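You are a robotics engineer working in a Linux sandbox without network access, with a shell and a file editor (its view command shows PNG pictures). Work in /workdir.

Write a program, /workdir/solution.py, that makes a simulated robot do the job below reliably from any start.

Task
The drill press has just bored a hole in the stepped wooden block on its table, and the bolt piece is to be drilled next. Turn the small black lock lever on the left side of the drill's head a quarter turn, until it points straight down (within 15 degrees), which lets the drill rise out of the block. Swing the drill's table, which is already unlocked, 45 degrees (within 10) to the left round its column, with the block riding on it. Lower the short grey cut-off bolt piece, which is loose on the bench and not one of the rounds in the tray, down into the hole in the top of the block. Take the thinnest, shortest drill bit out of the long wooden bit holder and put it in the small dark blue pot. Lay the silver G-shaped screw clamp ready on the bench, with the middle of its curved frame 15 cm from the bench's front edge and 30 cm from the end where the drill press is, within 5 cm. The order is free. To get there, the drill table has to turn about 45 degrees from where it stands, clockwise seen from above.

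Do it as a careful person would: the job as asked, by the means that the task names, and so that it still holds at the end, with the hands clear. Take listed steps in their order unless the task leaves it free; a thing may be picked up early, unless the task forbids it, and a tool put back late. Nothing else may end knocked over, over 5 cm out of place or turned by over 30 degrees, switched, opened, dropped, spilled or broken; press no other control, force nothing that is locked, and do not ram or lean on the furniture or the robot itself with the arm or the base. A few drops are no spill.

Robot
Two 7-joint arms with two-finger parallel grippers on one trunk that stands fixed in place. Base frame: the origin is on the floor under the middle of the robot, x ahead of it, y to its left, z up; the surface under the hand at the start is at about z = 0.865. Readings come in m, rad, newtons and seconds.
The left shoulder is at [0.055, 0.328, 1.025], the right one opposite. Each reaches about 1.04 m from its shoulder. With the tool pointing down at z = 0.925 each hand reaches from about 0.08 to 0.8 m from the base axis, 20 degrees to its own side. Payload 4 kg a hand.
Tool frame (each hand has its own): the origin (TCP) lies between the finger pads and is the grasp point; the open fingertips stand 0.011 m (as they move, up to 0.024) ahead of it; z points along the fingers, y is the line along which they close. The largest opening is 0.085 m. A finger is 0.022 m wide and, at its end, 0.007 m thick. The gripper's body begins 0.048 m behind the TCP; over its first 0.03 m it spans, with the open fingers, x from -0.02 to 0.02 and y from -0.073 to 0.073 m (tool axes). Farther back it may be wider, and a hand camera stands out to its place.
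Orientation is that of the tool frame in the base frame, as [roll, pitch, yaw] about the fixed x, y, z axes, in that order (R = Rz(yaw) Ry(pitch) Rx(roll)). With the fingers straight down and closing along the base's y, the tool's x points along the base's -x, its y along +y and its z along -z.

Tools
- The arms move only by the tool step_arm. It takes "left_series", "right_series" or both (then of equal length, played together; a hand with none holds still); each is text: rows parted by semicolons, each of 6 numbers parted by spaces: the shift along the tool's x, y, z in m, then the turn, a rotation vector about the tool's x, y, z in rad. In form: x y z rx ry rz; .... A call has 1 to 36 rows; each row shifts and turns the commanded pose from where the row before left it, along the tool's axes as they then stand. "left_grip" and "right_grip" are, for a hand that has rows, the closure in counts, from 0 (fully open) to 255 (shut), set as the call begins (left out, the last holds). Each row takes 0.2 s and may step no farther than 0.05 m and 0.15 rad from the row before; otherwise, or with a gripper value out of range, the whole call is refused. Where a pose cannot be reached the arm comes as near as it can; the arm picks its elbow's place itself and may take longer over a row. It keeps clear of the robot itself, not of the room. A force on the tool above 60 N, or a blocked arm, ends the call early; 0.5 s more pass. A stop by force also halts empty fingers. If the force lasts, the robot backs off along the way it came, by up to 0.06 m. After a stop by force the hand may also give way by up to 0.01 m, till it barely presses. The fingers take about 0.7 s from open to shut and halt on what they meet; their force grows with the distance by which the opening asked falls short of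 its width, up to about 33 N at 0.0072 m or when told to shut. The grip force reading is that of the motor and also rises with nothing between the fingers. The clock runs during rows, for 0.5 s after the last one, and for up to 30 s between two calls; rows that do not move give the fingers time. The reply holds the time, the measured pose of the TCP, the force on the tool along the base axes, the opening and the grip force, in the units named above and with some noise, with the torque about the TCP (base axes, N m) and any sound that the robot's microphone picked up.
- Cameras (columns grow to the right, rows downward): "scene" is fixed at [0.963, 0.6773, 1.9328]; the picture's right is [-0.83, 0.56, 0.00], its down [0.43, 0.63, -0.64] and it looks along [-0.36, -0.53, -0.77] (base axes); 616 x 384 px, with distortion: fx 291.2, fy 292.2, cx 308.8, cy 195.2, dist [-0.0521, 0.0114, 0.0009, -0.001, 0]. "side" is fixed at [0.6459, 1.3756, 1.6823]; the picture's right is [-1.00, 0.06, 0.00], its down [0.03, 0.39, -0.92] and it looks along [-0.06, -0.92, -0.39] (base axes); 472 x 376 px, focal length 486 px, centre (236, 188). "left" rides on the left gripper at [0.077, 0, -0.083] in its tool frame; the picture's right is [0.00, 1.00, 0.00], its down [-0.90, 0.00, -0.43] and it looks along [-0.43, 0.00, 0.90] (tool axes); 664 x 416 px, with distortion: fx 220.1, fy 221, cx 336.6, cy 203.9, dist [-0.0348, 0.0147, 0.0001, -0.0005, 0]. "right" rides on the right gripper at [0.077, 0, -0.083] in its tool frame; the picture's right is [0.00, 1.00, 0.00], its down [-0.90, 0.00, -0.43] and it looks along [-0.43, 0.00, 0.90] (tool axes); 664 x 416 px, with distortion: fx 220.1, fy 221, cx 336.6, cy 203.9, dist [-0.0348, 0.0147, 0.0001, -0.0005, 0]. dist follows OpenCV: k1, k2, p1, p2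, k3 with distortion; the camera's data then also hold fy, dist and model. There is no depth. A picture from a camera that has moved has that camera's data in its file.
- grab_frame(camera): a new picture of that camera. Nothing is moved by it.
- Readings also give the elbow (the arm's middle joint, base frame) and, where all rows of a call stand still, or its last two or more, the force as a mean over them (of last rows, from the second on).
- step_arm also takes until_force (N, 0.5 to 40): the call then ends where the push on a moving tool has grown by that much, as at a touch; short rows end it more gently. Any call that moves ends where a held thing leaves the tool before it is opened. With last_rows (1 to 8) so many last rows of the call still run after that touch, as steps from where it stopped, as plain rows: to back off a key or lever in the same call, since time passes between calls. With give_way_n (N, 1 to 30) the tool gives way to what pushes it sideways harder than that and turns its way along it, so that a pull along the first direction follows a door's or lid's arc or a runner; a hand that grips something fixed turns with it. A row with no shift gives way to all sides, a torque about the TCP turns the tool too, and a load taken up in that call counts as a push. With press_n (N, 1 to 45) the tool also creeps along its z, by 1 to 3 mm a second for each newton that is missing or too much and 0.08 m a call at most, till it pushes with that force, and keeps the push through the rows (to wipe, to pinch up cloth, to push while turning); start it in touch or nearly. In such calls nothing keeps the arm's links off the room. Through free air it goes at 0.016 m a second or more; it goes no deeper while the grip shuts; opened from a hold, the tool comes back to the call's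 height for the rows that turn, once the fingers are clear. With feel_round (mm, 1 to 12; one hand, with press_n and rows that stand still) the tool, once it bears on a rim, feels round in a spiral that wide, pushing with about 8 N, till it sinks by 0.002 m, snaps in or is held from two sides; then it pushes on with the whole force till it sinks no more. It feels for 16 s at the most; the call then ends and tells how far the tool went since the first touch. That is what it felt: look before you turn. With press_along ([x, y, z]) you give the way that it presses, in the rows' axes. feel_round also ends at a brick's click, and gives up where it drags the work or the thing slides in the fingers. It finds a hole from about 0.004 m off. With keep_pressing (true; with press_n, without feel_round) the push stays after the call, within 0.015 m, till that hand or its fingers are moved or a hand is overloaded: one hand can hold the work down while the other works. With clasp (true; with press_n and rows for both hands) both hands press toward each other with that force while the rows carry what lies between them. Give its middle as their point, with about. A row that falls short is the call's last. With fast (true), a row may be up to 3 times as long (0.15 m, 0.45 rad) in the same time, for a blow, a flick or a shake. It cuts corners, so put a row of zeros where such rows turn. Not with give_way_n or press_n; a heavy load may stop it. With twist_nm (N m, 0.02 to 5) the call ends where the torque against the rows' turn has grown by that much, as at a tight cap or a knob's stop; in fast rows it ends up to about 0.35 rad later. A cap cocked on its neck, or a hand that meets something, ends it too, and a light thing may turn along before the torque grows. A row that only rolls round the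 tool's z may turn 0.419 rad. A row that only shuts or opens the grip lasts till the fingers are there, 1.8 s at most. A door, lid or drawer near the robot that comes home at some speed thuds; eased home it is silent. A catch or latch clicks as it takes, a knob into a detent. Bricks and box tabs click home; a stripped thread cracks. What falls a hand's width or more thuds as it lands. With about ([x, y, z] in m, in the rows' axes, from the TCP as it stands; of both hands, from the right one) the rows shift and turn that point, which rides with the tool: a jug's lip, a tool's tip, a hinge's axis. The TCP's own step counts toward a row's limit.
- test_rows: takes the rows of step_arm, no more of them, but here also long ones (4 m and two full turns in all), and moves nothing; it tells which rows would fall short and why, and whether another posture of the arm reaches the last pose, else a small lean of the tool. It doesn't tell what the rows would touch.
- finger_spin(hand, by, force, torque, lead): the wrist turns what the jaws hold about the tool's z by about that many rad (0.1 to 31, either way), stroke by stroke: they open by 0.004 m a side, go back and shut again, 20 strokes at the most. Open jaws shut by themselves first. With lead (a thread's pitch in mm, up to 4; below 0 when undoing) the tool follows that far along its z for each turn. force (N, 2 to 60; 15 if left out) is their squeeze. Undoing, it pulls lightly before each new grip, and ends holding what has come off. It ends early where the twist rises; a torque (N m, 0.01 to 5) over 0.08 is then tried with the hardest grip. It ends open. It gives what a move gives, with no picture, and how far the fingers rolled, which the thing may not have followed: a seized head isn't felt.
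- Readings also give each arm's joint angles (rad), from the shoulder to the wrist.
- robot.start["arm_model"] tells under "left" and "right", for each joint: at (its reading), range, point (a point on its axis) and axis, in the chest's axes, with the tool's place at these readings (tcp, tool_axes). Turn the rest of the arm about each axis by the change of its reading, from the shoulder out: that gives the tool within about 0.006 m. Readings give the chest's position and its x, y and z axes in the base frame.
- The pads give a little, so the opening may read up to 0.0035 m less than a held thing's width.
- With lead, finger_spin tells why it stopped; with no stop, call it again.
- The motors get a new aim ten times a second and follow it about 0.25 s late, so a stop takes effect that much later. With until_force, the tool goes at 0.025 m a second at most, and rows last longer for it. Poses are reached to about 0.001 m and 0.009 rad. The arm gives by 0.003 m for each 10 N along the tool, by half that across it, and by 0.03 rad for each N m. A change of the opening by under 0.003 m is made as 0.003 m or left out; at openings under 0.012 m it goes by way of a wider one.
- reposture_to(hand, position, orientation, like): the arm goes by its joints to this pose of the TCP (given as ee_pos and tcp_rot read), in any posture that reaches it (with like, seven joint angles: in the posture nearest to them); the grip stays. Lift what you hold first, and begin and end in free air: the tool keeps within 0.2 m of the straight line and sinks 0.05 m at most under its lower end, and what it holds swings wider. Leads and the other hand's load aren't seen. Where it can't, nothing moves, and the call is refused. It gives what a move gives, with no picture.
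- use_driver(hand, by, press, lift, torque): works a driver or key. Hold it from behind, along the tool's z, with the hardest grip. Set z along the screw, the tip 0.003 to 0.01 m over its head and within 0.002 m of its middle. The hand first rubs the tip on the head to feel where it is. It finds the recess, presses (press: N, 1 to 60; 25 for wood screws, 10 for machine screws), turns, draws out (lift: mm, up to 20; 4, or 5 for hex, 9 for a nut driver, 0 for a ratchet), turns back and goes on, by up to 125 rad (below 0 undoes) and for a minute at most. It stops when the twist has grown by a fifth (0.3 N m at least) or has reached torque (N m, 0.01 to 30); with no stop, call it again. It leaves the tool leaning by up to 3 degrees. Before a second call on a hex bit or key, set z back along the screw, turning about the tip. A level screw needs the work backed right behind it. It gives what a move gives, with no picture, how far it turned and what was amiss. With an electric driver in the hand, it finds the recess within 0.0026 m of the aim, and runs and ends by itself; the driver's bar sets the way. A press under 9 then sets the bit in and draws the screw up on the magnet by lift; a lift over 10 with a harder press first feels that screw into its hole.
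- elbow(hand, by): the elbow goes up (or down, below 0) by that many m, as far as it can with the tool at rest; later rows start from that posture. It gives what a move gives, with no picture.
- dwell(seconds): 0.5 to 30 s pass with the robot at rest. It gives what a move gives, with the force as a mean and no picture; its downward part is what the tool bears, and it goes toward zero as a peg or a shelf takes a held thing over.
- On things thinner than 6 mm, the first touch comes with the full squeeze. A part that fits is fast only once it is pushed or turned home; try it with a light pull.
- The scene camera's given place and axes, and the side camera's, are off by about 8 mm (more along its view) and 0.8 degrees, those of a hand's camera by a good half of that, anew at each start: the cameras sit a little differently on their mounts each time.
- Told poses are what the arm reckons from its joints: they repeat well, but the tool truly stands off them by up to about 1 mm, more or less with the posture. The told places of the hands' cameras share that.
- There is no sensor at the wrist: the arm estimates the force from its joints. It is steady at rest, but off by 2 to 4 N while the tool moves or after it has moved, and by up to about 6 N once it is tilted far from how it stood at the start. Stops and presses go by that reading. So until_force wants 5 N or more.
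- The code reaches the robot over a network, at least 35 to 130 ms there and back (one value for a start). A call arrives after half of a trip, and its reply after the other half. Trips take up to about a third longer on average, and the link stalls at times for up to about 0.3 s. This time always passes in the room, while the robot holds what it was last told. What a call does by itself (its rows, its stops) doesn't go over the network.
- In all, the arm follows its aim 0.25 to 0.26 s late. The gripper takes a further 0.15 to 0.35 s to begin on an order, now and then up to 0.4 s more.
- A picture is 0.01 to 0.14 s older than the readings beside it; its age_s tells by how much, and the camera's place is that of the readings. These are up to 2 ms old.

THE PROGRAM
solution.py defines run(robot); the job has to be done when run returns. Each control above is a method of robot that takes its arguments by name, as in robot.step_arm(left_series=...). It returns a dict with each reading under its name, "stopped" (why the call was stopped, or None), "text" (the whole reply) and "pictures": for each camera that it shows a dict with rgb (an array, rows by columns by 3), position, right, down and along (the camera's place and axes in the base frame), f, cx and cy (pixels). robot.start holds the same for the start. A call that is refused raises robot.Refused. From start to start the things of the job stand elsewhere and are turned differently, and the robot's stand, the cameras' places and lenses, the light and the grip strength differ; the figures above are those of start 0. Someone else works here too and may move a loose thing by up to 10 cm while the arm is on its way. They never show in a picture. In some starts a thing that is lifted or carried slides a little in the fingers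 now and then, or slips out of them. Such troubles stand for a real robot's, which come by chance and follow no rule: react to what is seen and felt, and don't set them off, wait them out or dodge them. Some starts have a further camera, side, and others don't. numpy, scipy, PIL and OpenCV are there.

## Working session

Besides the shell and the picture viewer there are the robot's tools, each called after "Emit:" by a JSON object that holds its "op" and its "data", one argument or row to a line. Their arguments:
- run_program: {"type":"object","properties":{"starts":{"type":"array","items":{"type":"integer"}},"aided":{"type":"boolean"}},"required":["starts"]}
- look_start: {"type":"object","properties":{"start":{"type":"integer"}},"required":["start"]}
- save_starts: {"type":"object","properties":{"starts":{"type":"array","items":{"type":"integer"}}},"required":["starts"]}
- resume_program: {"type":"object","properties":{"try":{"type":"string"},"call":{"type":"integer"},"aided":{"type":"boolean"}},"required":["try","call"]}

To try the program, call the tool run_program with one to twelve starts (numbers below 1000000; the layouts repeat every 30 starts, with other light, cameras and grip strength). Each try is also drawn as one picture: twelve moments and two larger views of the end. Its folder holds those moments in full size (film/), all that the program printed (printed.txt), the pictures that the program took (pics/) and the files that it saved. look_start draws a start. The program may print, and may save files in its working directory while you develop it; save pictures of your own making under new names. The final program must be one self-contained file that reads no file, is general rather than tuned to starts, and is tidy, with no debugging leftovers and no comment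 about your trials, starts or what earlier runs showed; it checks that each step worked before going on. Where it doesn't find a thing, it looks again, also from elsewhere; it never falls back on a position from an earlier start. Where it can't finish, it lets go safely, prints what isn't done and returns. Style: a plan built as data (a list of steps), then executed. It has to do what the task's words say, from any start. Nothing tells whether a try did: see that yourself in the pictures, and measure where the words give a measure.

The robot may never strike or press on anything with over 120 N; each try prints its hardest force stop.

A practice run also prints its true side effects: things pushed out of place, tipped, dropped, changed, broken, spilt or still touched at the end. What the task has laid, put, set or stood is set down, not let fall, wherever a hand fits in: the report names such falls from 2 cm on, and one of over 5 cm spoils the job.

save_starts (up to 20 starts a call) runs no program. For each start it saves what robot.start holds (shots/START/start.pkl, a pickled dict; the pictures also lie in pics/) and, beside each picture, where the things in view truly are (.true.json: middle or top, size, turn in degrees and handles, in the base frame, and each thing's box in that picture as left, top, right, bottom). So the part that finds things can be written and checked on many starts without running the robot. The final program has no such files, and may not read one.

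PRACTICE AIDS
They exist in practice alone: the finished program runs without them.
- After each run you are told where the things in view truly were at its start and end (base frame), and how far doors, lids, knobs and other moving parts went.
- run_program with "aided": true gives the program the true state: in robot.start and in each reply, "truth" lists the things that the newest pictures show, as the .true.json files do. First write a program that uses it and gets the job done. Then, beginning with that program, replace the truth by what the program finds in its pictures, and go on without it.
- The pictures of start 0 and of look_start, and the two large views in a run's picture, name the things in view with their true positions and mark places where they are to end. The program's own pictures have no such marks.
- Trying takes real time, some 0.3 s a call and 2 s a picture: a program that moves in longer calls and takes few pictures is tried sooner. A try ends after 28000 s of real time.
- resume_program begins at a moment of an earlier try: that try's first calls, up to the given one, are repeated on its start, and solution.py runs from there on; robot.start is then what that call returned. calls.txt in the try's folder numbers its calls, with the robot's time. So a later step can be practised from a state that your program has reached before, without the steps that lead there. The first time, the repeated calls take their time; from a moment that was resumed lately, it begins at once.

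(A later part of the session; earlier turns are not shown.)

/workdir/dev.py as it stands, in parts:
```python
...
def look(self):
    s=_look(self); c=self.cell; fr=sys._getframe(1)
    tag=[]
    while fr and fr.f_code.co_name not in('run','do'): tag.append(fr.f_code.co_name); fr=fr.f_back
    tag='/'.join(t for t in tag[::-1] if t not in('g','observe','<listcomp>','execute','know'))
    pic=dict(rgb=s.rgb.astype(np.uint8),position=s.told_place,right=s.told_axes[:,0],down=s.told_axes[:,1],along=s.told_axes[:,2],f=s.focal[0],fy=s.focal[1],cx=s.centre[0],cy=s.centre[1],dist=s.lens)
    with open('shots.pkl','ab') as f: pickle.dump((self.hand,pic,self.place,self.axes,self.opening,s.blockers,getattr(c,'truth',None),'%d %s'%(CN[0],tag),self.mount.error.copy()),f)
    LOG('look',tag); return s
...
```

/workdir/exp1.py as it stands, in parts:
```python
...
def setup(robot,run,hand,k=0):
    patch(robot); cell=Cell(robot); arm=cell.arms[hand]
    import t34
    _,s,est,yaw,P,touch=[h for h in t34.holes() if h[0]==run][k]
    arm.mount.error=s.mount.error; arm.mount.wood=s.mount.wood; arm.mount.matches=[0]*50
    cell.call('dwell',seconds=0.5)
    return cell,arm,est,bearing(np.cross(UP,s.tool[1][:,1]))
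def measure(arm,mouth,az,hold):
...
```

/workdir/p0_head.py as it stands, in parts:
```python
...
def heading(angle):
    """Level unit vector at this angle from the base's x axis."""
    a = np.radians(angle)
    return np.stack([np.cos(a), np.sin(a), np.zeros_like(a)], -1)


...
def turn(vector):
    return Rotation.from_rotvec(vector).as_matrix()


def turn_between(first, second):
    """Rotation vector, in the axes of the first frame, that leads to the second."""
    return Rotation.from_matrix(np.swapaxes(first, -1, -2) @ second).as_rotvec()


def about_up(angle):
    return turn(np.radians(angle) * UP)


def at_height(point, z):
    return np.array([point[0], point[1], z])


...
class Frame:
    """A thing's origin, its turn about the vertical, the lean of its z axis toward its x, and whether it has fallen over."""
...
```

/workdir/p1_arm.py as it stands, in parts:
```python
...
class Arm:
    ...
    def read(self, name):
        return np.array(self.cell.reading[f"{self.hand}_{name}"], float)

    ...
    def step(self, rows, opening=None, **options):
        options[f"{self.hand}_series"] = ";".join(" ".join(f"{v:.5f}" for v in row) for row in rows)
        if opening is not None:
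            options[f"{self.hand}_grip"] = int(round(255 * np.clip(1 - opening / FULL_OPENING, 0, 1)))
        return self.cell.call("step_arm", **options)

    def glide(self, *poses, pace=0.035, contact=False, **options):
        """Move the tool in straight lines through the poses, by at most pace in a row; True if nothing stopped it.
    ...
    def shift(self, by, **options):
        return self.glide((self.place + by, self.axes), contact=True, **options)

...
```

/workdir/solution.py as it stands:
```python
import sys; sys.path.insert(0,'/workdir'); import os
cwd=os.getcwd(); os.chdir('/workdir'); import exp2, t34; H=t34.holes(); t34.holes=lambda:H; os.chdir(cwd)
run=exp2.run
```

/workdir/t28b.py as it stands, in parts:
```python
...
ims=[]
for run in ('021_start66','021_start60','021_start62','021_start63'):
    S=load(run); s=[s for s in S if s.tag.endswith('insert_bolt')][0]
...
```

Emit:
{"op": "resume_program", "data": {
  "try": "021_start66",
  "call": 114,
  "aided": true
}}

```text
start 66: the program ran to its end; ended at 443 s after 108 calls; force stops 0; side effects: bolt piece is still touched; picture: runs/024_start66/film.png
truly, at the start (base frame, m): quill lock lever middle [0.61, -0.203, 1.272], turned to 90.0 degrees (shut 0.0, open 90.0); drill table middle [0.676, -0.247, 0.978], turned to 0.0 degrees (shut 0.0, open 60.0); cut-off bolt piece middle [0.451, 0.116, 0.878], turned 17.0 degrees; holding block bore top [0.652, -0.261, 1.009], turned -90.0 degrees; dip pot middle [1.034, 0.134, 0.89], turned 57.0 degrees; rusty screw clamp middle [0.552, 0.195, 0.877], turned -90.0 degrees; start button middle [0.589, -0.247, 1.289], slid to -0.0 (shut 0.0, open 0.004); chuck sleeve middle [0.652, -0.261, 1.155], turned to 0.0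 degrees (shut -290.0, open 700.0); speed dial middle [0.582, -0.267, 1.319], turned to -0.0 degrees (shut 0.0, open 220.0); 9.5 mm drill bit middle [0.652, -0.261, 1.089], turned -90.0 degrees; chuck collar middle [0.652, -0.261, 1.179], turned to -0.0 degrees (shut 0.0, open 360.0); vice screw middle [0.57, 0.419, 0.908], turned to -0.0 degrees (shut -4200.0, open 3540.0); quill middle [0.652, -0.261, 1.256], slid to -0.0 (shut -0.036, open 0.014); split holding block middle [0.652, -0.255, 1.01], turned -90.0 degrees; clamp pad middle [0.515, 0.184, 0.877], slid to 0.0 (shut -0.034, open 0.058); vice jaw middle [0.57, 0.51, 0.897], slid to -0.0 (shut -0.035, open 0.03)
truly, at the end (base frame, m): quill lock lever middle [0.635, -0.201, 1.247], turned to -0.0 degrees (shut 0.0, open 90.0); drill table middle [0.707, -0.175, 0.978], turned to 44.0 degrees (shut 0.0, open 60.0); cut-off bolt piece middle [0.685, -0.161, 1.05], turned 10.0 degrees; holding block bore top [0.684, -0.164, 1.009], turned -135.0 degrees; dip pot middle [1.034, 0.134, 0.89], turned 57.0 degrees; rusty screw clamp middle [0.552, 0.195, 0.877], turned -90.0 degrees; split holding block middle [0.688, -0.161, 1.01], turned -135.0 degrees; 9.5 mm drill bit middle [0.652, -0.261, 1.125], turned -90.0 degrees; chuck sleeve middle [0.652, -0.261, 1.191], turned to 0.0 degrees (shut -290.0, open 700.0); table collar middle [0.781, -0.25, 0.96], slid to -0.013 (shut 0.0, open 0.13); chuck collar middle [0.652, -0.261, 1.215], turned to -0.0 degrees (shut 0.0, open 360.0); table lock lever middle [0.807, -0.319, 0.962], turned to 0.7 degrees (shut 0.0, open 90.0); brass round middle [0.736, -0.001, 0.874], turned -8.0 degrees; start button middle [0.589, -0.247, 1.289], slid to -0.0 (shut 0.0, open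 0.004); stock tray middle [0.71, 0.02, 0.873], turned -90.0 degrees; brass round middle [0.713, 0.028, 0.874], turned 70.0 degrees
truly, parts that move: quill lock lever turns from 0 (shut) to 90 (open) degrees: 90 at the start, -0 to 90 on the way, -0 at the end; drill table turns from 0 (shut) to 60 (open) degrees: 0 at the start, 0 to 44.1 on the way, 44 at the end; start button slides from 0 (shut) to 4 (open) mm: -0 at the start, -0 to -0 on the way, -0 at the end; chuck sleeve turns from -290 (shut) to 700 (open) degrees: 0 at the start, 0 to 0 on the way, 0 at the end; speed dial turns from 0 (shut) to 220 (open) degrees: -0 at the start, -0 to -0 on the way, -0 at the end; chuck collar turns from 0 (shut) to 360 (open) degrees: -0 at the start, -0 to -0 on the way, -0 at the end; vice screw turns from -4200 (shut) to 3540 (open) degrees: -0 at the start, -0 to -0 on the way, -0 at the end; quill slides from -36 (shut) to 14 (open) mm: -0 at the start, -0 to -0 on the way, -0 at the end
1 hole [0.684, -0.17, 1.009] in tool [-14.3  -1.3  20.2]
   touch [-0.9 -0.3  0.2] F[-2.  9.] | drag [-5.  -0.3 -3.3] F[1. 3.] | up [-9.2  0.1 -2.2] F[0. 0.] | down [-9.  -0.2 -3.3] F[0. 2.]! | down [-9.3 -0.3 -3.9] F[-0.  2.]! | down [-9.5 -0.1 -4.6] F[2. 4.]!
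  => FAILED
hole [-5.02 -1.29  0.  ] g -0.30 res 0.40 bolt [-4.37 -0.25  0.  ] g 0.88 res 0.15
CASE 2 1 -25 bolt tilt 5 hole [0.681, -0.165, 1.009] in tool [-13.3  -1.   19. ]
   touch [-0.8  0.2 -2.5] F[1. 6.] | drag [-6.3 -0.1 -3.7] F[0. 5.] | up [-9.2  0.1 -4.6] F[1. 4.] | down [-9.1  0.1 -4.9] F[0. 3.]! | down [-9.1  0.4 -5.7] F[1. 2.]! | down [-9.4  0.5 -6.2] F[2. 8.]
  => FAILED
hole [0.05 0.39 0.  ] g 0.06 res 0.06 bolt [-4.53 -0.11  0.  ] g 0.89 res 0.08
CASE -2 -1 -35 bolt tilt 4 hole [0.682, -0.165, 1.009] in tool [-13.   -0.8  18.6]
   touch [-0.7  0.7 -3.1] F[-1.  4.] | drag [-6.2 -0.6 -2.9] F[-1.  4.] | up [-9.8 -0.3 -3.3] F[1. 4.] | down [-9.2  0.2 -3.7] F[1. 1.]! | down [-9.6 -0.2 -3.6] F[0. 5.]! | down [-9.2 -0.2 -4. ] F[-2. 10.]
  => FAILED
hole [-0.97 -0.07  0.  ] g -0.01 res 0.07 bolt [-4.05 -0.23  0.  ] g 0.86 res 0.07
CASE -2 -1.5 -25 bolt tilt 1 hole [0.682, -0.165, 1.009] in tool [-12.   -0.7  17.3]
   touch [-0.7  0.5 -3.8] F[-0.  2.] | drag [-6.2 -0.2 -3.8] F[-1.  3.] | up [-9.4 -0.9 -4.4] F[-0.  5.] | down [-9.5 -0.8 -4.6] F[-1.  3.]! | down [-8.9 -0.3 -4.6] F[-1.  9.] | down [-8.9 -0.5 -4.6] F[1. 3.]!
  => FAILED
hole [-0.73 -0.34  0.  ] g 0.03 res 0.04 bolt [-3.29 -0.47  0.  ] g 0.61 res 0.09
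CASE 2 1.5 -35 bolt tilt 2 hole [0.681, -0.164, 1.009] in tool [-12.1  -1.5  16.8]
   touch [-1.   0.5 -4.1] F[-0.  4.] | drag [-6.1  0.1 -4. ] F[0. 4.] | up [-8.9 -0.7 -6.6] F[-1.  0.] | down [ -9.    0.5 -10.1] F[1. 4.]
  => IN
hole [0.03 0.31 0.  ] g 0.00 res 0.01 bolt [-4.35 -0.45  0.  ] g 0.90 res 0.02
CASE 0 -2.5 -25 bolt tilt 1 hole [0.684, -0.165, 1.009] in tool [-12.2  -0.5  16.6]
   touch [-1.1  0.1 -3.8] F[-1.  2.] | drag [-6.1 -0.2 -4.3] F[0. 4.] | up [-9.  -0.  -5.5] F[-1.  3.] | down [-9.   0.3 -5.6] F[1. 8.] | down [-9.1  0.7 -6.2] F[-0. 13.] | down [-9.3  0.2 -7.6] F[0. 2.]!
  => FAILED
hole [-0.46  0.27  0.  ] g -0.00 res 0.08 bolt [-4.33 -0.28  0.  ] g 0.93 res 0.07
CASE 0 2.5 -35 bolt tilt 1 hole [0.684, -0.164, 1.009] in tool [-10.2  -0.4  14.5]
   touch [-1.2  0.1 -4. ] F[-2.  4.] | drag [-5.8 -0.4 -2.9] F[-0.  2.] | up [-9.6 -0.6 -7. ] F[ 0. -0.] | down [-8.8  0.5 -7.7] F[-0.  6.] | down [-8.8  0.6 -7.8] F[-0.  9.] | down [-9.   0.2 -8.5] F[-0. 12.]
  => FAILED
```

```bash
cd /workdir && head -18 runs/024_start66/printed.txt | cut -c1-260
```

```text
hole [0.4 0.5 0. ] g 0.04 res 0.06 bolt [-2.8  -0.13  0.  ] g 0.72 res 0.14
CASE 0 0 -25 bolt tilt 0 hole [0.68, -0.168, 1.009] in tool [-13.9  -1.   22. ]
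   touch [-1.1  0.2 -0.8] F[0. 6.] | drag [-5.6 -0.1 -2.9] F[0. 6.] | up [-9.8 -0.3 -1.9] F[1. 6.] | down [ -9.5   1.6 -12.8] F[1. 4.]
  => IN
hole [ 2.05 -0.52  0.  ] g 0.03 res 0.06 bolt [-3.04 -0.42  0.  ] g 0.86 res 0.09
CASE 0 0 -35 bolt tilt 1 hole [0.681, -0.169, 1.009] in tool [-14.1  -0.7  21.7]
   touch [-1.1 -0.1 -2. ] F[-0.  5.] | drag [-5.6  0.  -3.6] F[1. 5.] | up [-9.1 -0.3 -4.3] F[1. 2.] | down [-8.6 -0.1 -6.1] F[0. 4.]! | down [ -8.6  -0.1 -10.7] F[3. 6.]
  => IN
hole [ 1.88 -0.3   0.  ] g 0.06 res 0.05 bolt [-3.38 -0.43  0.  ] g 0.91 res 0.13
CASE 0 2 -25 bolt tilt 1 hole [0.682, -0.17, 1.009] in tool [-14.1  -1.1  21.4]
   touch [-0.9  0.5 -0.6] F[-1.  7.] | drag [-5.6 -0.5 -3.5] F[1. 5.] | up [-9.3 -0.3 -3.1] F[2. 0.] | down [ -9.1  -0.4 -11.9] F[1. 1.]
  => IN
hole [ 2.03 -0.38  0.  ] g 0.02 res 0.06 bolt [-0.7  -0.55  0.  ] g 0.68 res 0.24
CASE 0 -2 -35 bolt tilt 1 hole [0.684, -0.17, 1.009] in tool [-14.3  -1.3  20.2]
   touch [-0.9 -0.3  0.2] F[-2.  9.] | drag [-5.  -0.3 -3.3] F[1. 3.] | up [-9.2  0.1 -2.2] F[0. 0.] | down [-9.  -0.2 -3.3] F[0. 2.]! | down [-9.3 -0.3 -3.9] F[-0.  2.]! | down [-9.5 -0.1 -4.6] F[2. 4.]!
  => FAILED
hole [-5.02 -1.29  0.  ] g -0.30 res 0.40 bolt [-4.37 -0.25  0.  ] g 0.88 res 0.15
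CASE 2 1 -25 bolt tilt 5 hole [0.681, -0.165, 1.009] in tool [-13.3  -1.   19. ]
```

```bash
cd /workdir && cat > exp2.py <<'E'
from exp1 import *
def hook(arm,mouth,az,tilt,sb,force):
    hold=arm.hold; side=np.sign(tilt); u=side*heading(az)
    low=hold.foot+BOLT_RADIUS*side*heading(0)@aim(0,hold.pitch)+sb@aim(az,hold.pitch)
    def pose(point,t):
        axes=aim(az,hold.pitch+t)
        return point-axes@low,axes
    arm.glide(pose(mouth+0.001*u+0.002*UP,tilt),pace=0.01)
    R=about_up(az); edge=lambda: arm.place+arm.axes@low
    log=[]
    def rel(n): log.append('%s %s F%s%s'%(n,((edge()-mouth)@R*1000).round(1),(arm.read('force')@R).round(0)[[0,2]],'!'*bool(arm.cell.reading['stopped'])))
    opt=dict(press_n=force); down=lambda:(-UP@arm.axes).tolist()
    arm.step([np.zeros(6)]*3,press_along=down(),**opt); rel('touch')
    arm.glide((arm.place+0.006*u,arm.axes),pace=0.001,contact=True,press_along=down(),**opt); rel('drag')
    arm.glide(pose(edge()+0.003*u,0),pace=0.008,contact=True,press_along=(-UP@aim(0,hold.pitch+tilt/2)).tolist(),**opt); rel('up')
    arm.step([np.zeros(6)]*4,press_along=down(),press_n=force+2); rel('down')
    print('  ',' | '.join(log),arm.cell.reading['t'])
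    return arm.foot[2]-mouth[2]
def trials(robot,run,hand,cases,k=0,hold=HOLDS['bolt'][0][0]):
    cell,arm,est,az=setup(robot,run,hand,k); arm.hold=hold; R=about_up(az)
    for dx,dy,tilt,force in cases:
        arm.glide(hold.pose(est+0.008*UP-0.026*heading(az),az),pace=0.01)
        mouth,sb,s=measure(arm,est,az,hold); T=cell.truth
        print('CASE',dx,dy,tilt,force,'bolt tilt',T['cut-off bolt piece']['tilt'],'hole',T['holding block bore']['top'],'in tool',((T['cut-off bolt piece']['centre']-arm.place)@arm.axes*1000).round(1))
        d=hook(arm,mouth+R@[dx/1000,dy/1000,0],az,tilt,sb,force)
        print('  =>','IN' if d<-0.009 else 'FAILED')
        if d<-0.009: arm.glide((arm.place+(-np.sign(tilt)*0.005*heading(az)+0.004*UP),arm.axes),pace=0.002,contact=True)
        est=at_height(arm.foot+sb,est[2]) if d<-0.009 else mouth
        arm.glide(hold.pose(at_height(arm.foot,est[2]+0.008),az),pace=0.004,contact=True)
def run(robot):
    trials(robot,'021_start66','left',[(0,0,-25,5),(0,2,-25,5),(0,-2,-35,5),(2,1,-25,4),(-2,-1,-35,4),(-2,-1.5,-25,4),(0,-2.5,-25,5)])
E
```

```text
(no output)
```

Emit:
{"op": "resume_program", "data": {
  "try": "021_start66",
  "call": 114,
  "aided": true
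}}

```text
start 66: the program ran to its end; ended at 364 s after 65 calls; force stops 0; side effects: bolt piece is still touched; picture: runs/025_start66/film.png
truly, at the start (base frame, m): quill lock lever middle [0.61, -0.203, 1.272], turned to 90.0 degrees (shut 0.0, open 90.0); drill table middle [0.676, -0.247, 0.978], turned to 0.0 degrees (shut 0.0, open 60.0); cut-off bolt piece middle [0.451, 0.116, 0.878], turned 17.0 degrees; holding block bore top [0.652, -0.261, 1.009], turned -90.0 degrees; dip pot middle [1.034, 0.134, 0.89], turned 57.0 degrees; rusty screw clamp middle [0.552, 0.195, 0.877], turned -90.0 degrees; start button middle [0.589, -0.247, 1.289], slid to -0.0 (shut 0.0, open 0.004); chuck sleeve middle [0.652, -0.261, 1.155], turned to 0.0 degrees (shut -290.0, open 700.0); speed dial middle [0.582, -0.267, 1.319], turned to -0.0 degrees (shut 0.0, open 220.0); 9.5 mm drill bit middle [0.652, -0.261, 1.089], turned -90.0 degrees; chuck collar middle [0.652, -0.261, 1.179], turned to -0.0 degrees (shut 0.0, open 360.0); vice screw middle [0.57, 0.419, 0.908], turned to -0.0 degrees (shut -4200.0, open 3540.0); quill middle [0.652, -0.261, 1.256], slid to -0.0 (shut -0.036, open 0.014); split holding block middle [0.652, -0.255, 1.01], turned -90.0 degrees; clamp pad middle [0.515, 0.184, 0.877], slid to 0.0 (shut -0.034, open 0.058); vice jaw middle [0.57, 0.51, 0.897], slid to -0.0 (shut -0.035, open 0.03)
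truly, at the end (base frame, m): quill lock lever middle [0.635, -0.201, 1.247], turned to -0.0 degrees (shut 0.0, open 90.0); drill table middle [0.707, -0.175, 0.978], turned to 44.1 degrees (shut 0.0, open 60.0); cut-off bolt piece middle [0.678, -0.155, 1.056], turned 15.0 degrees; holding block bore top [0.679, -0.155, 1.009], turned -136.0 degrees; dip pot middle [1.034, 0.134, 0.89], turned 57.0 degrees; rusty screw clamp middle [0.552, 0.195, 0.877], turned -90.0 degrees; split holding block middle [0.683, -0.152, 1.01], turned -136.0 degrees; 9.5 mm drill bit middle [0.652, -0.261, 1.125], turned -90.0 degrees; chuck sleeve middle [0.652, -0.261, 1.191], turned to 0.0 degrees (shut -290.0, open 700.0); chuck collar middle [0.652, -0.261, 1.215], turned to -0.0 degrees (shut 0.0, open 360.0); table collar middle [0.781, -0.25, 0.96], slid to -0.013 (shut 0.0, open 0.13); aluminium round middle [0.683, -0.027, 0.874], turned 12.0 degrees; table lock lever middle [0.807, -0.319, 0.962], turned to 0.4 degrees (shut 0.0, open 90.0); start button middle [0.589, -0.247, 1.289], slid to -0.0 (shut 0.0, open 0.004); stock tray middle [0.71, 0.02, 0.873], turned -90.0 degrees; brass round middle [0.713, 0.028, 0.874], turned 70.0 degrees
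truly, parts that move: quill lock lever turns from 0 (shut) to 90 (open) degrees: 90 at the start, -0 to 90 on the way, -0 at the end; drill table turns from 0 (shut) to 60 (open) degrees: 0 at the start, 0 to 44.1 on the way, 44.1 at the end; start button slides from 0 (shut) to 4 (open) mm: -0 at the start, -0 to -0 on the way, -0 at the end; chuck sleeve turns from -290 (shut) to 700 (open) degrees: 0 at the start, 0 to 0 on the way, 0 at the end; speed dial turns from 0 (shut) to 220 (open) degrees: -0 at the start, -0 to -0 on the way, -0 at the end; chuck collar turns from 0 (shut) to 360 (open) degrees: -0 at the start, -0 to -0 on the way, -0 at the end; vice screw turns from -4200 (shut) to 3540 (open) degrees: -0 at the start, -0 to -0 on the way, -0 at the end; quill slides from -36 (shut) to 14 (open) mm: -0 at the start, -0 to -0 on the way, -0 at the end
hole [0.4  0.37 0.  ] g 0.01 res 0.08 bolt [-2.65 -0.37  0.  ] g 0.68 res 0.08
CASE 0 0 -25 5 bolt tilt 0 hole [0.68, -0.168, 1.009] in tool [-14.1  -0.7  22.1]
   touch [-0.3 -0.7 -0.4] F[2. 4.] | drag [-6.1 -0.7 -2.4] F[2. 4.] | up [-10.2  -0.6  -1.7] F[1. 4.] | down [-10.1  -0.6  -1.9] F[-1.  6.] 280.7
  => FAILED
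hole [-2.42 -0.04  0.  ] g -0.09 res 0.03 bolt [-2.84 -0.12  0.  ] g 0.65 res 0.09
CASE 0 2 -25 5 bolt tilt 3 hole [0.68, -0.166, 1.009] in tool [-14.3  -1.7  22.4]
   touch [-1.   0.4 -0.2] F[-1.  4.] | drag [-6.4 -0.9 -1.3] F[0. 6.] | up [-10.6  -0.1  -2.3] F[-1.  4.] | down [-10.3  -0.1  -2.8] F[-1.  6.] 293.4
  => FAILED
hole [-1.31  0.38  0.  ] g -0.40 res 0.53 bolt [-2.98 -0.44  0.  ] g 0.55 res 0.09
CASE 0 -2 -35 5 bolt tilt 3 hole [0.682, -0.162, 1.009] in tool [-14.1  -1.4  22.1]
   touch [-1.2 -0.4  0.7] F[1. 4.] | drag [-7.9 -0.2 -0.2] F[2. 6.] | up [-11.1  -0.6   0.5] F[-0.  4.] | down [-11.3  -0.6   0.5] F[0. 6.] 308.2
  => FAILED
hole [-4.64  1.94  0.  ] g -0.11 res 0.11 bolt [-2.93 -0.46  0.  ] g 0.59 res 0.16
CASE 2 1 -25 4 bolt tilt 3 hole [0.681, -0.159, 1.009] in tool [-13.7  -1.1  22.2]
   touch [-1.7 -0.1  2. ] F[-0.  4.] | drag [-7.3 -0.   0.9] F[2. 5.] | up [-10.3  -0.8  -3.4] F[-0.  4.] | down [-10.1  -0.7  -3.5] F[1. 5.] 320.8
  => FAILED
hole [-1.56  1.25  0.  ] g 0.03 res 0.08 bolt [-3.02 -0.17  0.  ] g 0.72 res 0.12
CASE -2 -1 -35 4 bolt tilt 2 hole [0.681, -0.157, 1.009] in tool [-13.8  -1.3  22.2]
   touch [-1.5  0.8  1.2] F[0. 4.] | drag [-7.3  1.   0.5] F[-1.  3.] | up [-10.7   0.9   0.6] F[-0.  4.] | down [-10.6   1.    0.6] F[1. 6.] 335.5
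  => FAILED
hole [-2.07 -0.34  0.  ] g -0.06 res 0.06 bolt [-3.12 -0.56  0.  ] g 0.68 res 0.09
CASE -2 -1.5 -25 4 bolt tilt 3 hole [0.681, -0.155, 1.009] in tool [-13.8  -0.9  21.7]
   touch [-1.6  1.   0.5] F[0. 4.] | drag [-6.6  0.7 -0.3] F[1. 5.] | up [-11.    0.4   0.5] F[-1.  4.] | down [-10.8   0.4   0.4] F[-2.  6.] 348.4
  => FAILED
hole [-1.53 -0.02  0.  ] g 0.04 res 0.06 bolt [-3.71 -0.26  0.  ] g 0.91 res 0.02
CASE 0 -2.5 -25 5 bolt tilt 1 hole [0.68, -0.154, 1.009] in tool [-14.6  -1.4  21.3]
   touch [-0.9  0.9 -0.4] F[-1.  3.] | drag [-6.7  0.4 -2.6] F[-1.  4.] | up [-10.2   1.2  -4.4] F[-1. -0.] | down [ -9.9   0.5 -13.1] F[0. 2.] 361.2
  => IN
```

```bash
cd /workdir && cat > exp2.py <<'E'
from exp1 import *
def spiral(arm,mouth,az,sb,radius,force):
    hold=arm.hold; R=about_up(az); log=[]
    def rel(n): log.append('%s %s F%s%s'%(n,((arm.foot+sb-mouth)@R*1000).round(1),(arm.read('force')@R).round(0)[[0,2]],'!'*bool(arm.cell.reading['stopped'])))
    arm.glide(hold.pose(mouth-sb+0.002*UP,az),pace=0.01); rel('above'); t=arm.cell.reading['t']
    r=arm.step([np.zeros(6)]*3,press_along=(-UP@arm.axes).tolist(),press_n=force,feel_round=radius); rel('end')
    return arm.foot[2]-mouth[2],' | '.join(log)+' %.1fs %s'%(r['t']-t,r['stopped'] or '')
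def trials(robot,run,hand,cases,k=0,hold=HOLDS['bolt'][0][0],how=spiral):
    cell,arm,est,az=setup(robot,run,hand,k); arm.hold=hold; R=about_up(az)
    import io,contextlib
    for dx,dy,*args in cases:
        arm.glide(hold.pose(est+0.008*UP-0.026*heading(az),az),pace=0.01)
        with contextlib.redirect_stdout(io.StringIO()):
            est=fit([arm.look()],Frame(est),(0.003,0.003,0,0),pattern=HOLE)[1].origin
            mouth,sb,s=measure(arm,est,az,hold)
        T=cell.truth; pre='%s tilt %s in tool %s'%((dx,dy,*args),T['cut-off bolt piece']['tilt'],((T['cut-off bolt piece']['centre']-arm.place)@arm.axes*1000).round(0)[[0,2]])
        d,log=how(arm,mouth+R@[dx/1000,dy/1000,0],az,sb,*args)
        print('IN    ' if d<-0.009 else 'FAILED',pre,log)
        est=at_height(arm.foot+sb,est[2])
        arm.shift((est[2]+0.008-arm.foot[2])*UP,pace=0.004)
def run(robot):
    trials(robot,'021_start66','left',[(0,0,1,8),(0,0,2,8),(0,0,1,6),(0,0,2,6),(0,0,1,8),(0,0,2,8),(0,0,1,6),(0,0,2,6)])
E
```

```text
(no output)
```

Emit:
{"op": "resume_program", "data": {
  "try": "021_start66",
  "call": 114,
  "aided": true
}}

```text
start 66: the program ran to its end; ended at 430 s after 65 calls; force stops 0; side effects: bolt piece is still touched; picture: runs/026_start66/film.png
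truly, at the start (base frame, m): quill lock lever middle [0.61, -0.203, 1.272], turned to 90.0 degrees (shut 0.0, open 90.0); drill table middle [0.676, -0.247, 0.978], turned to 0.0 degrees (shut 0.0, open 60.0); cut-off bolt piece middle [0.451, 0.116, 0.878], turned 17.0 degrees; holding block bore top [0.652, -0.261, 1.009], turned -90.0 degrees; dip pot middle [1.034, 0.134, 0.89], turned 57.0 degrees; rusty screw clamp middle [0.552, 0.195, 0.877], turned -90.0 degrees; start button middle [0.589, -0.247, 1.289], slid to -0.0 (shut 0.0, open 0.004); chuck sleeve middle [0.652, -0.261, 1.155], turned to 0.0 degrees (shut -290.0, open 700.0); speed dial middle [0.582, -0.267, 1.319], turned to -0.0 degrees (shut 0.0, open 220.0); 9.5 mm drill bit middle [0.652, -0.261, 1.089], turned -90.0 degrees; chuck collar middle [0.652, -0.261, 1.179], turned to -0.0 degrees (shut 0.0, open 360.0); vice screw middle [0.57, 0.419, 0.908], turned to -0.0 degrees (shut -4200.0, open 3540.0); quill middle [0.652, -0.261, 1.256], slid to -0.0 (shut -0.036, open 0.014); split holding block middle [0.652, -0.255, 1.01], turned -90.0 degrees; clamp pad middle [0.515, 0.184, 0.877], slid to 0.0 (shut -0.034, open 0.058); vice jaw middle [0.57, 0.51, 0.897], slid to -0.0 (shut -0.035, open 0.03)
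truly, at the end (base frame, m): quill lock lever middle [0.635, -0.201, 1.247], turned to -0.0 degrees (shut 0.0, open 90.0); drill table middle [0.707, -0.175, 0.978], turned to 44.2 degrees (shut 0.0, open 60.0); cut-off bolt piece middle [0.694, -0.169, 1.059], turned 16.0 degrees; holding block bore top [0.694, -0.168, 1.009], turned -130.0 degrees; dip pot middle [1.034, 0.134, 0.89], turned 57.0 degrees; rusty screw clamp middle [0.552, 0.195, 0.877], turned -90.0 degrees; split holding block middle [0.698, -0.164, 1.01], turned -130.0 degrees; 9.5 mm drill bit middle [0.652, -0.261, 1.125], turned -90.0 degrees; chuck sleeve middle [0.652, -0.261, 1.191], turned to 0.0 degrees (shut -290.0, open 700.0); chuck collar middle [0.652, -0.261, 1.215], turned to -0.0 degrees (shut 0.0, open 360.0); table collar middle [0.781, -0.25, 0.96], slid to -0.013 (shut 0.0, open 0.13); table lock lever middle [0.807, -0.319, 0.962], turned to 0.7 degrees (shut 0.0, open 90.0); start button middle [0.589, -0.247, 1.289], slid to -0.0 (shut 0.0, open 0.004); feed handle middle [0.692, -0.343, 1.298], turned to -121.3 degrees (shut -122.0, open 48.0); speed dial middle [0.582, -0.267, 1.319], turned to -0.0 degrees (shut 0.0, open 220.0); stock tray middle [0.71, 0.02, 0.873], turned -90.0 degrees
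truly, parts that move: quill lock lever turns from 0 (shut) to 90 (open) degrees: 90 at the start, -0 to 90 on the way, -0 at the end; drill table turns from 0 (shut) to 60 (open) degrees: 0 at the start, 0 to 44.2 on the way, 44.2 at the end; start button slides from 0 (shut) to 4 (open) mm: -0 at the start, -0 to -0 on the way, -0 at the end; chuck sleeve turns from -290 (shut) to 700 (open) degrees: 0 at the start, 0 to 0 on the way, 0 at the end; speed dial turns from 0 (shut) to 220 (open) degrees: -0 at the start, -0 to -0 on the way, -0 at the end; chuck collar turns from 0 (shut) to 360 (open) degrees: -0 at the start, -0 to -0 on the way, -0 at the end; vice screw turns from -4200 (shut) to 3540 (open) degrees: -0 at the start, -0 to -0 on the way, -0 at the end; quill slides from -36 (shut) to 14 (open) mm: -0 at the start, -0 to -0 on the way, -0 at the end
FAILED (0, 0, 1, 8) tilt 0 in tool [-14.  22.] above [-0.2  0.3  2.2] F[1. 2.] | end [ 1.  -0.1 -0.5] F[1. 8.] 17.4s 
IN     (0, 0, 2, 8) tilt 1 in tool [-14.  21.] above [-1.   1.1  1.9] F[1. 3.] | end [  1.1   5.9 -13.1] F[-2.  9.] 17.3s 
FAILED (0, 0, 1, 6) tilt 1 in tool [-13.  19.] above [0.3 0.2 3. ] F[1. 1.] | end [ 0.   2.4 -2.2] F[1. 6.] 17.5s 
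IN     (0, 0, 2, 6) tilt 1 in tool [-14.  19.] above [-0.2 -0.4  1.2] F[1. 2.] | end [ -1.7   2.7 -13. ] F[1. 3.]! 5.6s stopped in row 3 (left hand): it sank and bears again, or is held from two sides; the commanded pose is now the measured one
IN     (0, 0, 1, 8) tilt 2 in tool [-14.  18.] above [0.6 0.9 2.4] F[0. 1.] | end [ -1.1   0.4 -13.1] F[0. 2.]! 18.3s stopped in row 3 (left hand): it sank and bears again, or is held from two sides; the commanded pose is now the measured one
IN     (0, 0, 2, 8) tilt 2 in tool [-13.  18.] above [-0.2 -0.8  1.8] F[0. 2.] | end [  0.8   2.9 -13. ] F[-0.  3.]! 7.7s stopped in row 3 (left hand): it sank and bears again, or is held from two sides; the commanded pose is now the measured one
IN     (0, 0, 1, 6) tilt 2 in tool [-13.  18.] above [-0.3  0.4  1.7] F[-0.  2.] | end [  0.1   2.1 -12.9] F[1. 8.] 17.6s 
IN     (0, 0, 2, 6) tilt 2 in tool [-13.  17.] above [0.2 1.2 1.7] F[-0.  2.] | end [ -1.4   1.7 -13. ] F[1. 2.]! 4.9s stopped in row 3 (left hand): it sank and bears again, or is held from two sides; the commanded pose is now the measured one
```

```bash
cd /workdir && cat > exp3.py <<'E'
from exp2 import *
def hook(arm,mouth,az,sb,tilt):
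    hold=arm.hold; side=np.sign(tilt); u=side*heading(az); R=about_up(az); log=[]
    low=hold.foot+BOLT_RADIUS*side*heading(0)@aim(0,hold.pitch)+sb@aim(az,hold.pitch)
    def pose(out,z,t):
        axes=aim(az,hold.pitch+t)
        return mouth+out*u/1000+z*UP/1000-axes@low,axes
    edge=lambda: arm.place+arm.axes@low
    def rel(n): log.append('%s %s F%s%s'%(n,((edge()-mouth)@R*1000).round(1),(arm.read('force')@R).round(0)[2],'!'*bool(arm.cell.reading['stopped'])))
    arm.glide(pose(3,4,tilt),pace=0.01); rel('above')
    P=[pose(3,-3,tilt),pose(6,-4,tilt)]+[pose(6+k/6,-4-k/3,tilt*(1-k/5)) for k in range(1,7)]+[pose(7,-12,0)]
    place,axes,rows=arm.place,arm.axes,[]
    for (g,ga),n in zip(P,[5,4,2,2,2,2,2,2,6]):
        sw=turn_between(axes,ga); rows+=[np.r_[(g-place)@axes@turn(sw*k/n),sw]/n for k in range(n)]; place,axes=g,ga
    arm.step(rows,until_force=11); rel('end'); log.append(str(arm.cell.reading['stopped'])[:18])
    return arm.foot[2]-mouth[2],' | '.join(log)
def run(robot):
    trials(robot,'021_start66','left',[(0,0,-22)]*4+[(0,1,-22),(0,-1,-22),(1,0,-22),(-1,0,-22)]+[(0,0,-15)]*2,how=hook)
E
sed -i 's/exp2/exp3/g' solution.py
```

```text
(no output)
```

Emit:
{"op": "resume_program", "data": {
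  "try": "021_start66",
  "call": 114,
  "aided": true
}}

```text
start 66: the program ran to its end; ended at 402 s after 81 calls; force stops 0; side effects: bolt piece is still touched; picture: runs/027_start66/film.png
truly, at the start (base frame, m): quill lock lever middle [0.61, -0.203, 1.272], turned to 90.0 degrees (shut 0.0, open 90.0); drill table middle [0.676, -0.247, 0.978], turned to 0.0 degrees (shut 0.0, open 60.0); cut-off bolt piece middle [0.451, 0.116, 0.878], turned 17.0 degrees; holding block bore top [0.652, -0.261, 1.009], turned -90.0 degrees; dip pot middle [1.034, 0.134, 0.89], turned 57.0 degrees; rusty screw clamp middle [0.552, 0.195, 0.877], turned -90.0 degrees; start button middle [0.589, -0.247, 1.289], slid to -0.0 (shut 0.0, open 0.004); chuck sleeve middle [0.652, -0.261, 1.155], turned to 0.0 degrees (shut -290.0, open 700.0); speed dial middle [0.582, -0.267, 1.319], turned to -0.0 degrees (shut 0.0, open 220.0); 9.5 mm drill bit middle [0.652, -0.261, 1.089], turned -90.0 degrees; chuck collar middle [0.652, -0.261, 1.179], turned to -0.0 degrees (shut 0.0, open 360.0); vice screw middle [0.57, 0.419, 0.908], turned to -0.0 degrees (shut -4200.0, open 3540.0); quill middle [0.652, -0.261, 1.256], slid to -0.0 (shut -0.036, open 0.014); split holding block middle [0.652, -0.255, 1.01], turned -90.0 degrees; clamp pad middle [0.515, 0.184, 0.877], slid to 0.0 (shut -0.034, open 0.058); vice jaw middle [0.57, 0.51, 0.897], slid to -0.0 (shut -0.035, open 0.03)
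truly, at the end (base frame, m): quill lock lever middle [0.635, -0.201, 1.247], turned to -0.0 degrees (shut 0.0, open 90.0); drill table middle [0.707, -0.175, 0.978], turned to 44.1 degrees (shut 0.0, open 60.0); cut-off bolt piece middle [0.681, -0.16, 1.057], turned 20.0 degrees; holding block bore top [0.681, -0.16, 1.009], turned -132.0 degrees; dip pot middle [1.034, 0.134, 0.89], turned 57.0 degrees; rusty screw clamp middle [0.552, 0.195, 0.877], turned -90.0 degrees; split holding block middle [0.685, -0.156, 1.01], turned -132.0 degrees; 9.5 mm drill bit middle [0.652, -0.261, 1.125], turned -90.0 degrees; chuck sleeve middle [0.652, -0.261, 1.191], turned to 0.0 degrees (shut -290.0, open 700.0); chuck collar middle [0.652, -0.261, 1.215], turned to -0.0 degrees (shut 0.0, open 360.0); table collar middle [0.781, -0.25, 0.96], slid to -0.013 (shut 0.0, open 0.13); table lock lever middle [0.807, -0.319, 0.962], turned to 0.5 degrees (shut 0.0, open 90.0); start button middle [0.589, -0.247, 1.289], slid to -0.0 (shut 0.0, open 0.004); stock tray middle [0.71, 0.02, 0.873], turned -90.0 degrees; brass round middle [0.713, 0.028, 0.874], turned 70.0 degrees; speed dial middle [0.582, -0.267, 1.319], turned to -0.0 degrees (shut 0.0, open 220.0)
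truly, parts that move: quill lock lever turns from 0 (shut) to 90 (open) degrees: 90 at the start, -0 to 90 on the way, -0 at the end; drill table turns from 0 (shut) to 60 (open) degrees: 0 at the start, 0 to 44.1 on the way, 44.1 at the end; start button slides from 0 (shut) to 4 (open) mm: -0 at the start, -0 to -0 on the way, -0 at the end; chuck sleeve turns from -290 (shut) to 700 (open) degrees: 0 at the start, 0 to 0 on the way, 0 at the end; speed dial turns from 0 (shut) to 220 (open) degrees: -0 at the start, -0 to -0 on the way, -0 at the end; chuck collar turns from 0 (shut) to 360 (open) degrees: -0 at the start, -0 to -0 on the way, -0 at the end; vice screw turns from -4200 (shut) to 3540 (open) degrees: -0 at the start, -0 to -0 on the way, -0 at the end; quill slides from -36 (shut) to 14 (open) mm: -0 at the start, -0 to -0 on the way, -0 at the end
IN     (0, 0, -22) tilt 1 in tool [-14.  22.] above [-3.6  0.3  2.8] F3.0 | end [ -6.4   0.  -12. ] F1.0 | None
IN     (0, 0, -22) tilt 1 in tool [-14.  21.] above [-3.7  0.6  4.6] F3.0 | end [ -6.7  -0.5 -11.3] F6.0 | None
IN     (0, 0, -22) tilt 1 in tool [-14.  22.] above [-3.3  0.1  4.1] F2.0 | end [ -6.1   0.3 -11.7] F1.0 | None
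IN     (0, 0, -22) tilt 1 in tool [-14.  21.] above [-2.7  0.9  4.8] F3.0 | end [ -7.3  -0.5 -11.3] F4.0 | None
IN     (0, 1, -22) tilt 2 in tool [-14.  21.] above [-3.7  0.6  4.5] F1.0 | end [ -6.4  -1.2 -13.2] F2.0 | None
FAILED (0, -1, -22) tilt 1 in tool [-15.  20.] above [-2.7  0.4  3.6] F3.0 | end [-6.5 -0.8 -4.3] F11.0 | None
FAILED (1, 0, -22) tilt 4 in tool [-14.  20.] above [-3.3  0.6  3.7] F3.0 | end [-6.7 -0.3 -5.2] F8.0 | None
FAILED (-1, 0, -22) tilt 3 in tool [-13.  19.] above [-3.2 -0.5  4.3] F1.0 | end [-6.4  0.6 -9. ] F4.0 | None
IN     (0, 0, -15) tilt 1 in tool [-13.  18.] above [-3.6 -0.2  4.2] F2.0 | end [ -6.3  -0.3 -10.5] F4.0 | None
IN     (0, 0, -15) tilt 1 in tool [-13.  18.] above [-3.5  0.6  4.1] F3.0 | end [ -6.5  -0.2 -10.8] F0.0 | None
```

```bash
cd /workdir && cat > exp3.py <<'E'
from exp2 import *
def hook(arm,mouth,az,sb,tilt):
    hold=arm.hold; side=np.sign(tilt); u=side*heading(az); R=about_up(az); log=[]
    low=hold.foot+BOLT_RADIUS*side*heading(0)@aim(0,hold.pitch)+sb@aim(az,hold.pitch)
    def pose(out,z,t):
        axes=aim(az,hold.pitch+t*tilt)
        return mouth+out*u/1000+z*UP/1000-axes@low,axes
    edge=lambda: arm.place+arm.axes@low
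    def rel(n): log.append('%s %s F%s%s'%(n,((edge()-mouth)@R*1000).round(1),(arm.read('force')@R).round(0)[2],'!'*bool(arm.cell.reading['stopped'])))
    arm.glide(pose(2.5,4,1),pace=0.01); rel('above')
    P=[pose(*p) for p in((2.5,-2.5,1),(6,-3,1),(6.5,-3.3,.5),(7,-3.6,0),(7,-4.5,-.3),(7,-6,.15),(7,-8,-.2),(7,-12,0))]
    place,axes,rows=arm.place,arm.axes,[]
    for (g,ga),n in zip(P,[5,4,4,4,3,4,4,4]):
        sw=turn_between(axes,ga); rows+=[np.r_[(g-place)@axes@turn(sw*k/n),sw]/n for k in range(n)]; place,axes=g,ga
    arm.step(rows,until_force=11); rel('end'); log.append(str(arm.cell.reading['stopped'])[:18])
    return arm.foot[2]-mouth[2],' | '.join(log)
def run(robot):
    t=-20
    trials(robot,'021_start62','right',[(0,0,t)]*2+[(0,1,t),(0,-1,t),(1,0,t),(-1,0,t),(0,1.7,t),(0,-1.7,t),(2,0,t),(-2,0,t),(0,0,t)],how=hook)
E
```

```text
(no output)
```

Emit:
{"op": "resume_program", "data": {
  "try": "021_start62",
  "call": 117,
  "aided": true
}}

```text
start 62: the program ran to its end; ended at 434 s after 89 calls; force stops 0; side effects: bolt piece is still touched; picture: runs/028_start62/film.png
truly, at the start (base frame, m): quill lock lever middle [0.61, -0.203, 1.272], turned to 90.0 degrees (shut 0.0, open 90.0); drill table middle [0.676, -0.247, 0.978], turned to 0.0 degrees (shut 0.0, open 60.0); cut-off bolt piece middle [0.277, -0.092, 0.878], turned -39.0 degrees; holding block bore top [0.652, -0.261, 1.009], turned -90.0 degrees; 3 mm drill bit middle [0.91, 0.486, 0.903], turned 30.0 degrees; dip pot middle [1.003, 0.131, 0.89], turned -140.0 degrees; rusty screw clamp middle [0.552, 0.195, 0.877], turned -90.0 degrees; workbench top [0.65, 0.59, 0.865], turned -90.0 degrees; start button middle [0.589, -0.247, 1.289], slid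 to -0.0 (shut 0.0, open 0.004); chuck sleeve middle [0.652, -0.261, 1.155], turned to 0.0 degrees (shut -290.0, open 700.0); speed dial middle [0.582, -0.267, 1.319], turned to -0.0 degrees (shut 0.0, open 220.0); 9.5 mm drill bit middle [0.652, -0.261, 1.089], turned -90.0 degrees; chuck collar middle [0.652, -0.261, 1.179], turned to -0.0 degrees (shut 0.0, open 360.0); vice screw middle [0.57, 0.419, 0.908], turned to -0.0 degrees (shut -4200.0, open 3540.0); quill middle [0.652, -0.261, 1.256], slid to -0.0 (shut -0.036, open 0.014); split holding block middle [0.652, -0.255, 1.01], turned -90.0 degrees
truly, at the end (base frame, m): quill lock lever middle [0.635, -0.201, 1.247], turned to -0.0 degrees (shut 0.0, open 90.0); drill table middle [0.708, -0.174, 0.978], turned to 44.8 degrees (shut 0.0, open 60.0); cut-off bolt piece middle [0.675, -0.156, 1.055], turned -35.0 degrees; holding block bore top [0.676, -0.157, 1.009], turned -135.0 degrees; dip pot middle [1.003, 0.131, 0.89], turned -140.0 degrees; rusty screw clamp middle [0.552, 0.195, 0.877], turned -90.0 degrees; workbench top [0.65, 0.59, 0.865], turned -90.0 degrees; split holding block middle [0.68, -0.153, 1.01], turned -135.0 degrees; 9.5 mm drill bit middle [0.652, -0.261, 1.125], turned -90.0 degrees; chuck sleeve middle [0.652, -0.261, 1.191], turned to 0.0 degrees (shut -290.0, open 700.0); chuck collar middle [0.652, -0.261, 1.215], turned to -0.0 degrees (shut 0.0, open 360.0); table collar middle [0.781, -0.25, 0.96], slid to -0.013 (shut 0.0, open 0.13); quill middle [0.652, -0.261, 1.292], slid to -0.036 (shut -0.036, open 0.014); aluminium round middle [0.683, -0.027, 0.874], turned 12.0 degrees; start button middle [0.589, -0.247, 1.289], slid to -0.0 (shut 0.0, open 0.004); aluminium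 round middle [0.729, -0.034, 0.874], turned 100.0 degrees
truly, parts that move: quill lock lever turns from 0 (shut) to 90 (open) degrees: 90 at the start, -0 to 90 on the way, -0 at the end; drill table turns from 0 (shut) to 60 (open) degrees: 0 at the start, 0 to 44.8 on the way, 44.8 at the end; start button slides from 0 (shut) to 4 (open) mm: -0 at the start, -0 to -0 on the way, -0 at the end; chuck sleeve turns from -290 (shut) to 700 (open) degrees: 0 at the start, 0 to 0 on the way, 0 at the end; speed dial turns from 0 (shut) to 220 (open) degrees: -0 at the start, -0 to -0 on the way, -0 at the end; chuck collar turns from 0 (shut) to 360 (open) degrees: -0 at the start, -0 to -0 on the way, -0 at the end; vice screw turns from -4200 (shut) to 3540 (open) degrees: -0 at the start, -0 to -0 on the way, -0 at the end; quill slides from -36 (shut) to 14 (open) mm: -0 at the start, -36 to -0 on the way, -36 at the end
FAILED (0, 0, -20) tilt 1 in tool [-10.  25.] above [-2.6  0.4  4.1] F1.0 | end [-6.8  1.1  0.3] F1.0! | stopped in row 30 
IN     (0, 0, -20) tilt 0 in tool [-11.  25.] above [-2.5  0.5  4.5] F2.0 | end [ -7.3   0.2 -11.7] F1.0 | None
FAILED (0, 1, -20) tilt 1 in tool [-10.  25.] above [-2.4  0.9  3.8] F1.0 | end [-7.5 -0.6 -0.6] F0.0! | stopped in row 28 
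IN     (0, -1, -20) tilt 2 in tool [-11.  25.] above [-3.5 -0.4  4.5] F0.0 | end [ -6.8   0.5 -11.9] F3.0 | None
FAILED (1, 0, -20) tilt 2 in tool [-10.  25.] above [-2.5 -0.4  3.6] F2.0 | end [-7.2  1.  -0.2] F0.0! | stopped in row 32 
IN     (-1, 0, -20) tilt 1 in tool [-10.  25.] above [-3.1  1.3  4. ] F0.0 | end [ -7.2  -0.6 -11.8] F-0.0 | None
FAILED (0, 1.7, -20) tilt 2 in tool [-10.  25.] above [-2.5  0.   4.9] F-1.0 | end [-7.   0.8  0.1] F3.0! | stopped in row 24 
IN     (0, -1.7, -20) tilt 2 in tool [-10.  24.] above [-3.4  0.2  3.8] F1.0 | end [-7.  -0.9 -9.7] F3.0 | None
IN     (2, 0, -20) tilt 2 in tool [-10.  25.] above [-2.2  1.   3.8] F1.0 | end [ -7.3  -0.9 -11.3] F2.0 | None
IN     (-2, 0, -20) tilt 2 in tool [-10.  25.] above [-2.8  1.2  4.2] F0.0 | end [ -7.2  -0.7 -11.2] F3.0 | None
IN     (0, 0, -20) tilt 2 in tool [-10.  24.] above [-3.1  0.1  3.1] F1.0 | end [ -6.3   0.1 -11.5] F1.0 | None
```

```bash
cd /workdir && cat > exp3.py <<'E'
from exp2 import *
def hook(arm,mouth,az,sb,tilt):
    hold=arm.hold; side=np.sign(tilt); u=side*heading(az); v=heading(az+90); R=about_up(az); log=[]
    low=hold.foot+BOLT_RADIUS*side*heading(0)@aim(0,hold.pitch)+sb@aim(az,hold.pitch)
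    def pose(out,aside,z,t):
        axes=aim(az,hold.pitch+t*tilt)
        return mouth+(out*u+aside*v+z*UP)/1000-axes@low,axes
    edge=lambda: arm.place+arm.axes@low
    def rel(n): log.append('%s %s F%s%s'%(n,((edge()-mouth)@R*1000).round(1),(arm.read('force')@R).round(0)[2],'!'*bool(arm.cell.reading['stopped'])))
    arm.glide(pose(2,0,4,1),pace=0.01)
    arm.glide(*[pose(*p) for p in((2,0,-2.5,1),(3.5,1.8,-3,1),(5,-1.8,-3.3,1),(7,0,-3.5,1))],pace=0.001,contact=True); rel('hooked')
    arm.glide(*[pose(*p) for p in((7.5,0,-3.5,.5),(8,0,-3.8,0),(8,0,-4.5,-.25),(8,0,-6,.12),(8,0,-8,-.15),(8,0,-12,0))],pace=0.004,contact=True,until_force=9); rel('end')
    log.append(str(arm.cell.reading['stopped'])[:18])
    return arm.foot[2]-mouth[2],' | '.join(log)
def run(robot):
    t=-25
    trials(robot,'021_start62','right',[(0,0,t)]*2+[(0,1,t),(0,-1,t),(1,0,t),(-1,0,t),(0,1.7,t),(0,-1.7,t),(2,0,t),(-2,0,t),(0,0,t)],how=hook)
E
```

```text
(no output)
```

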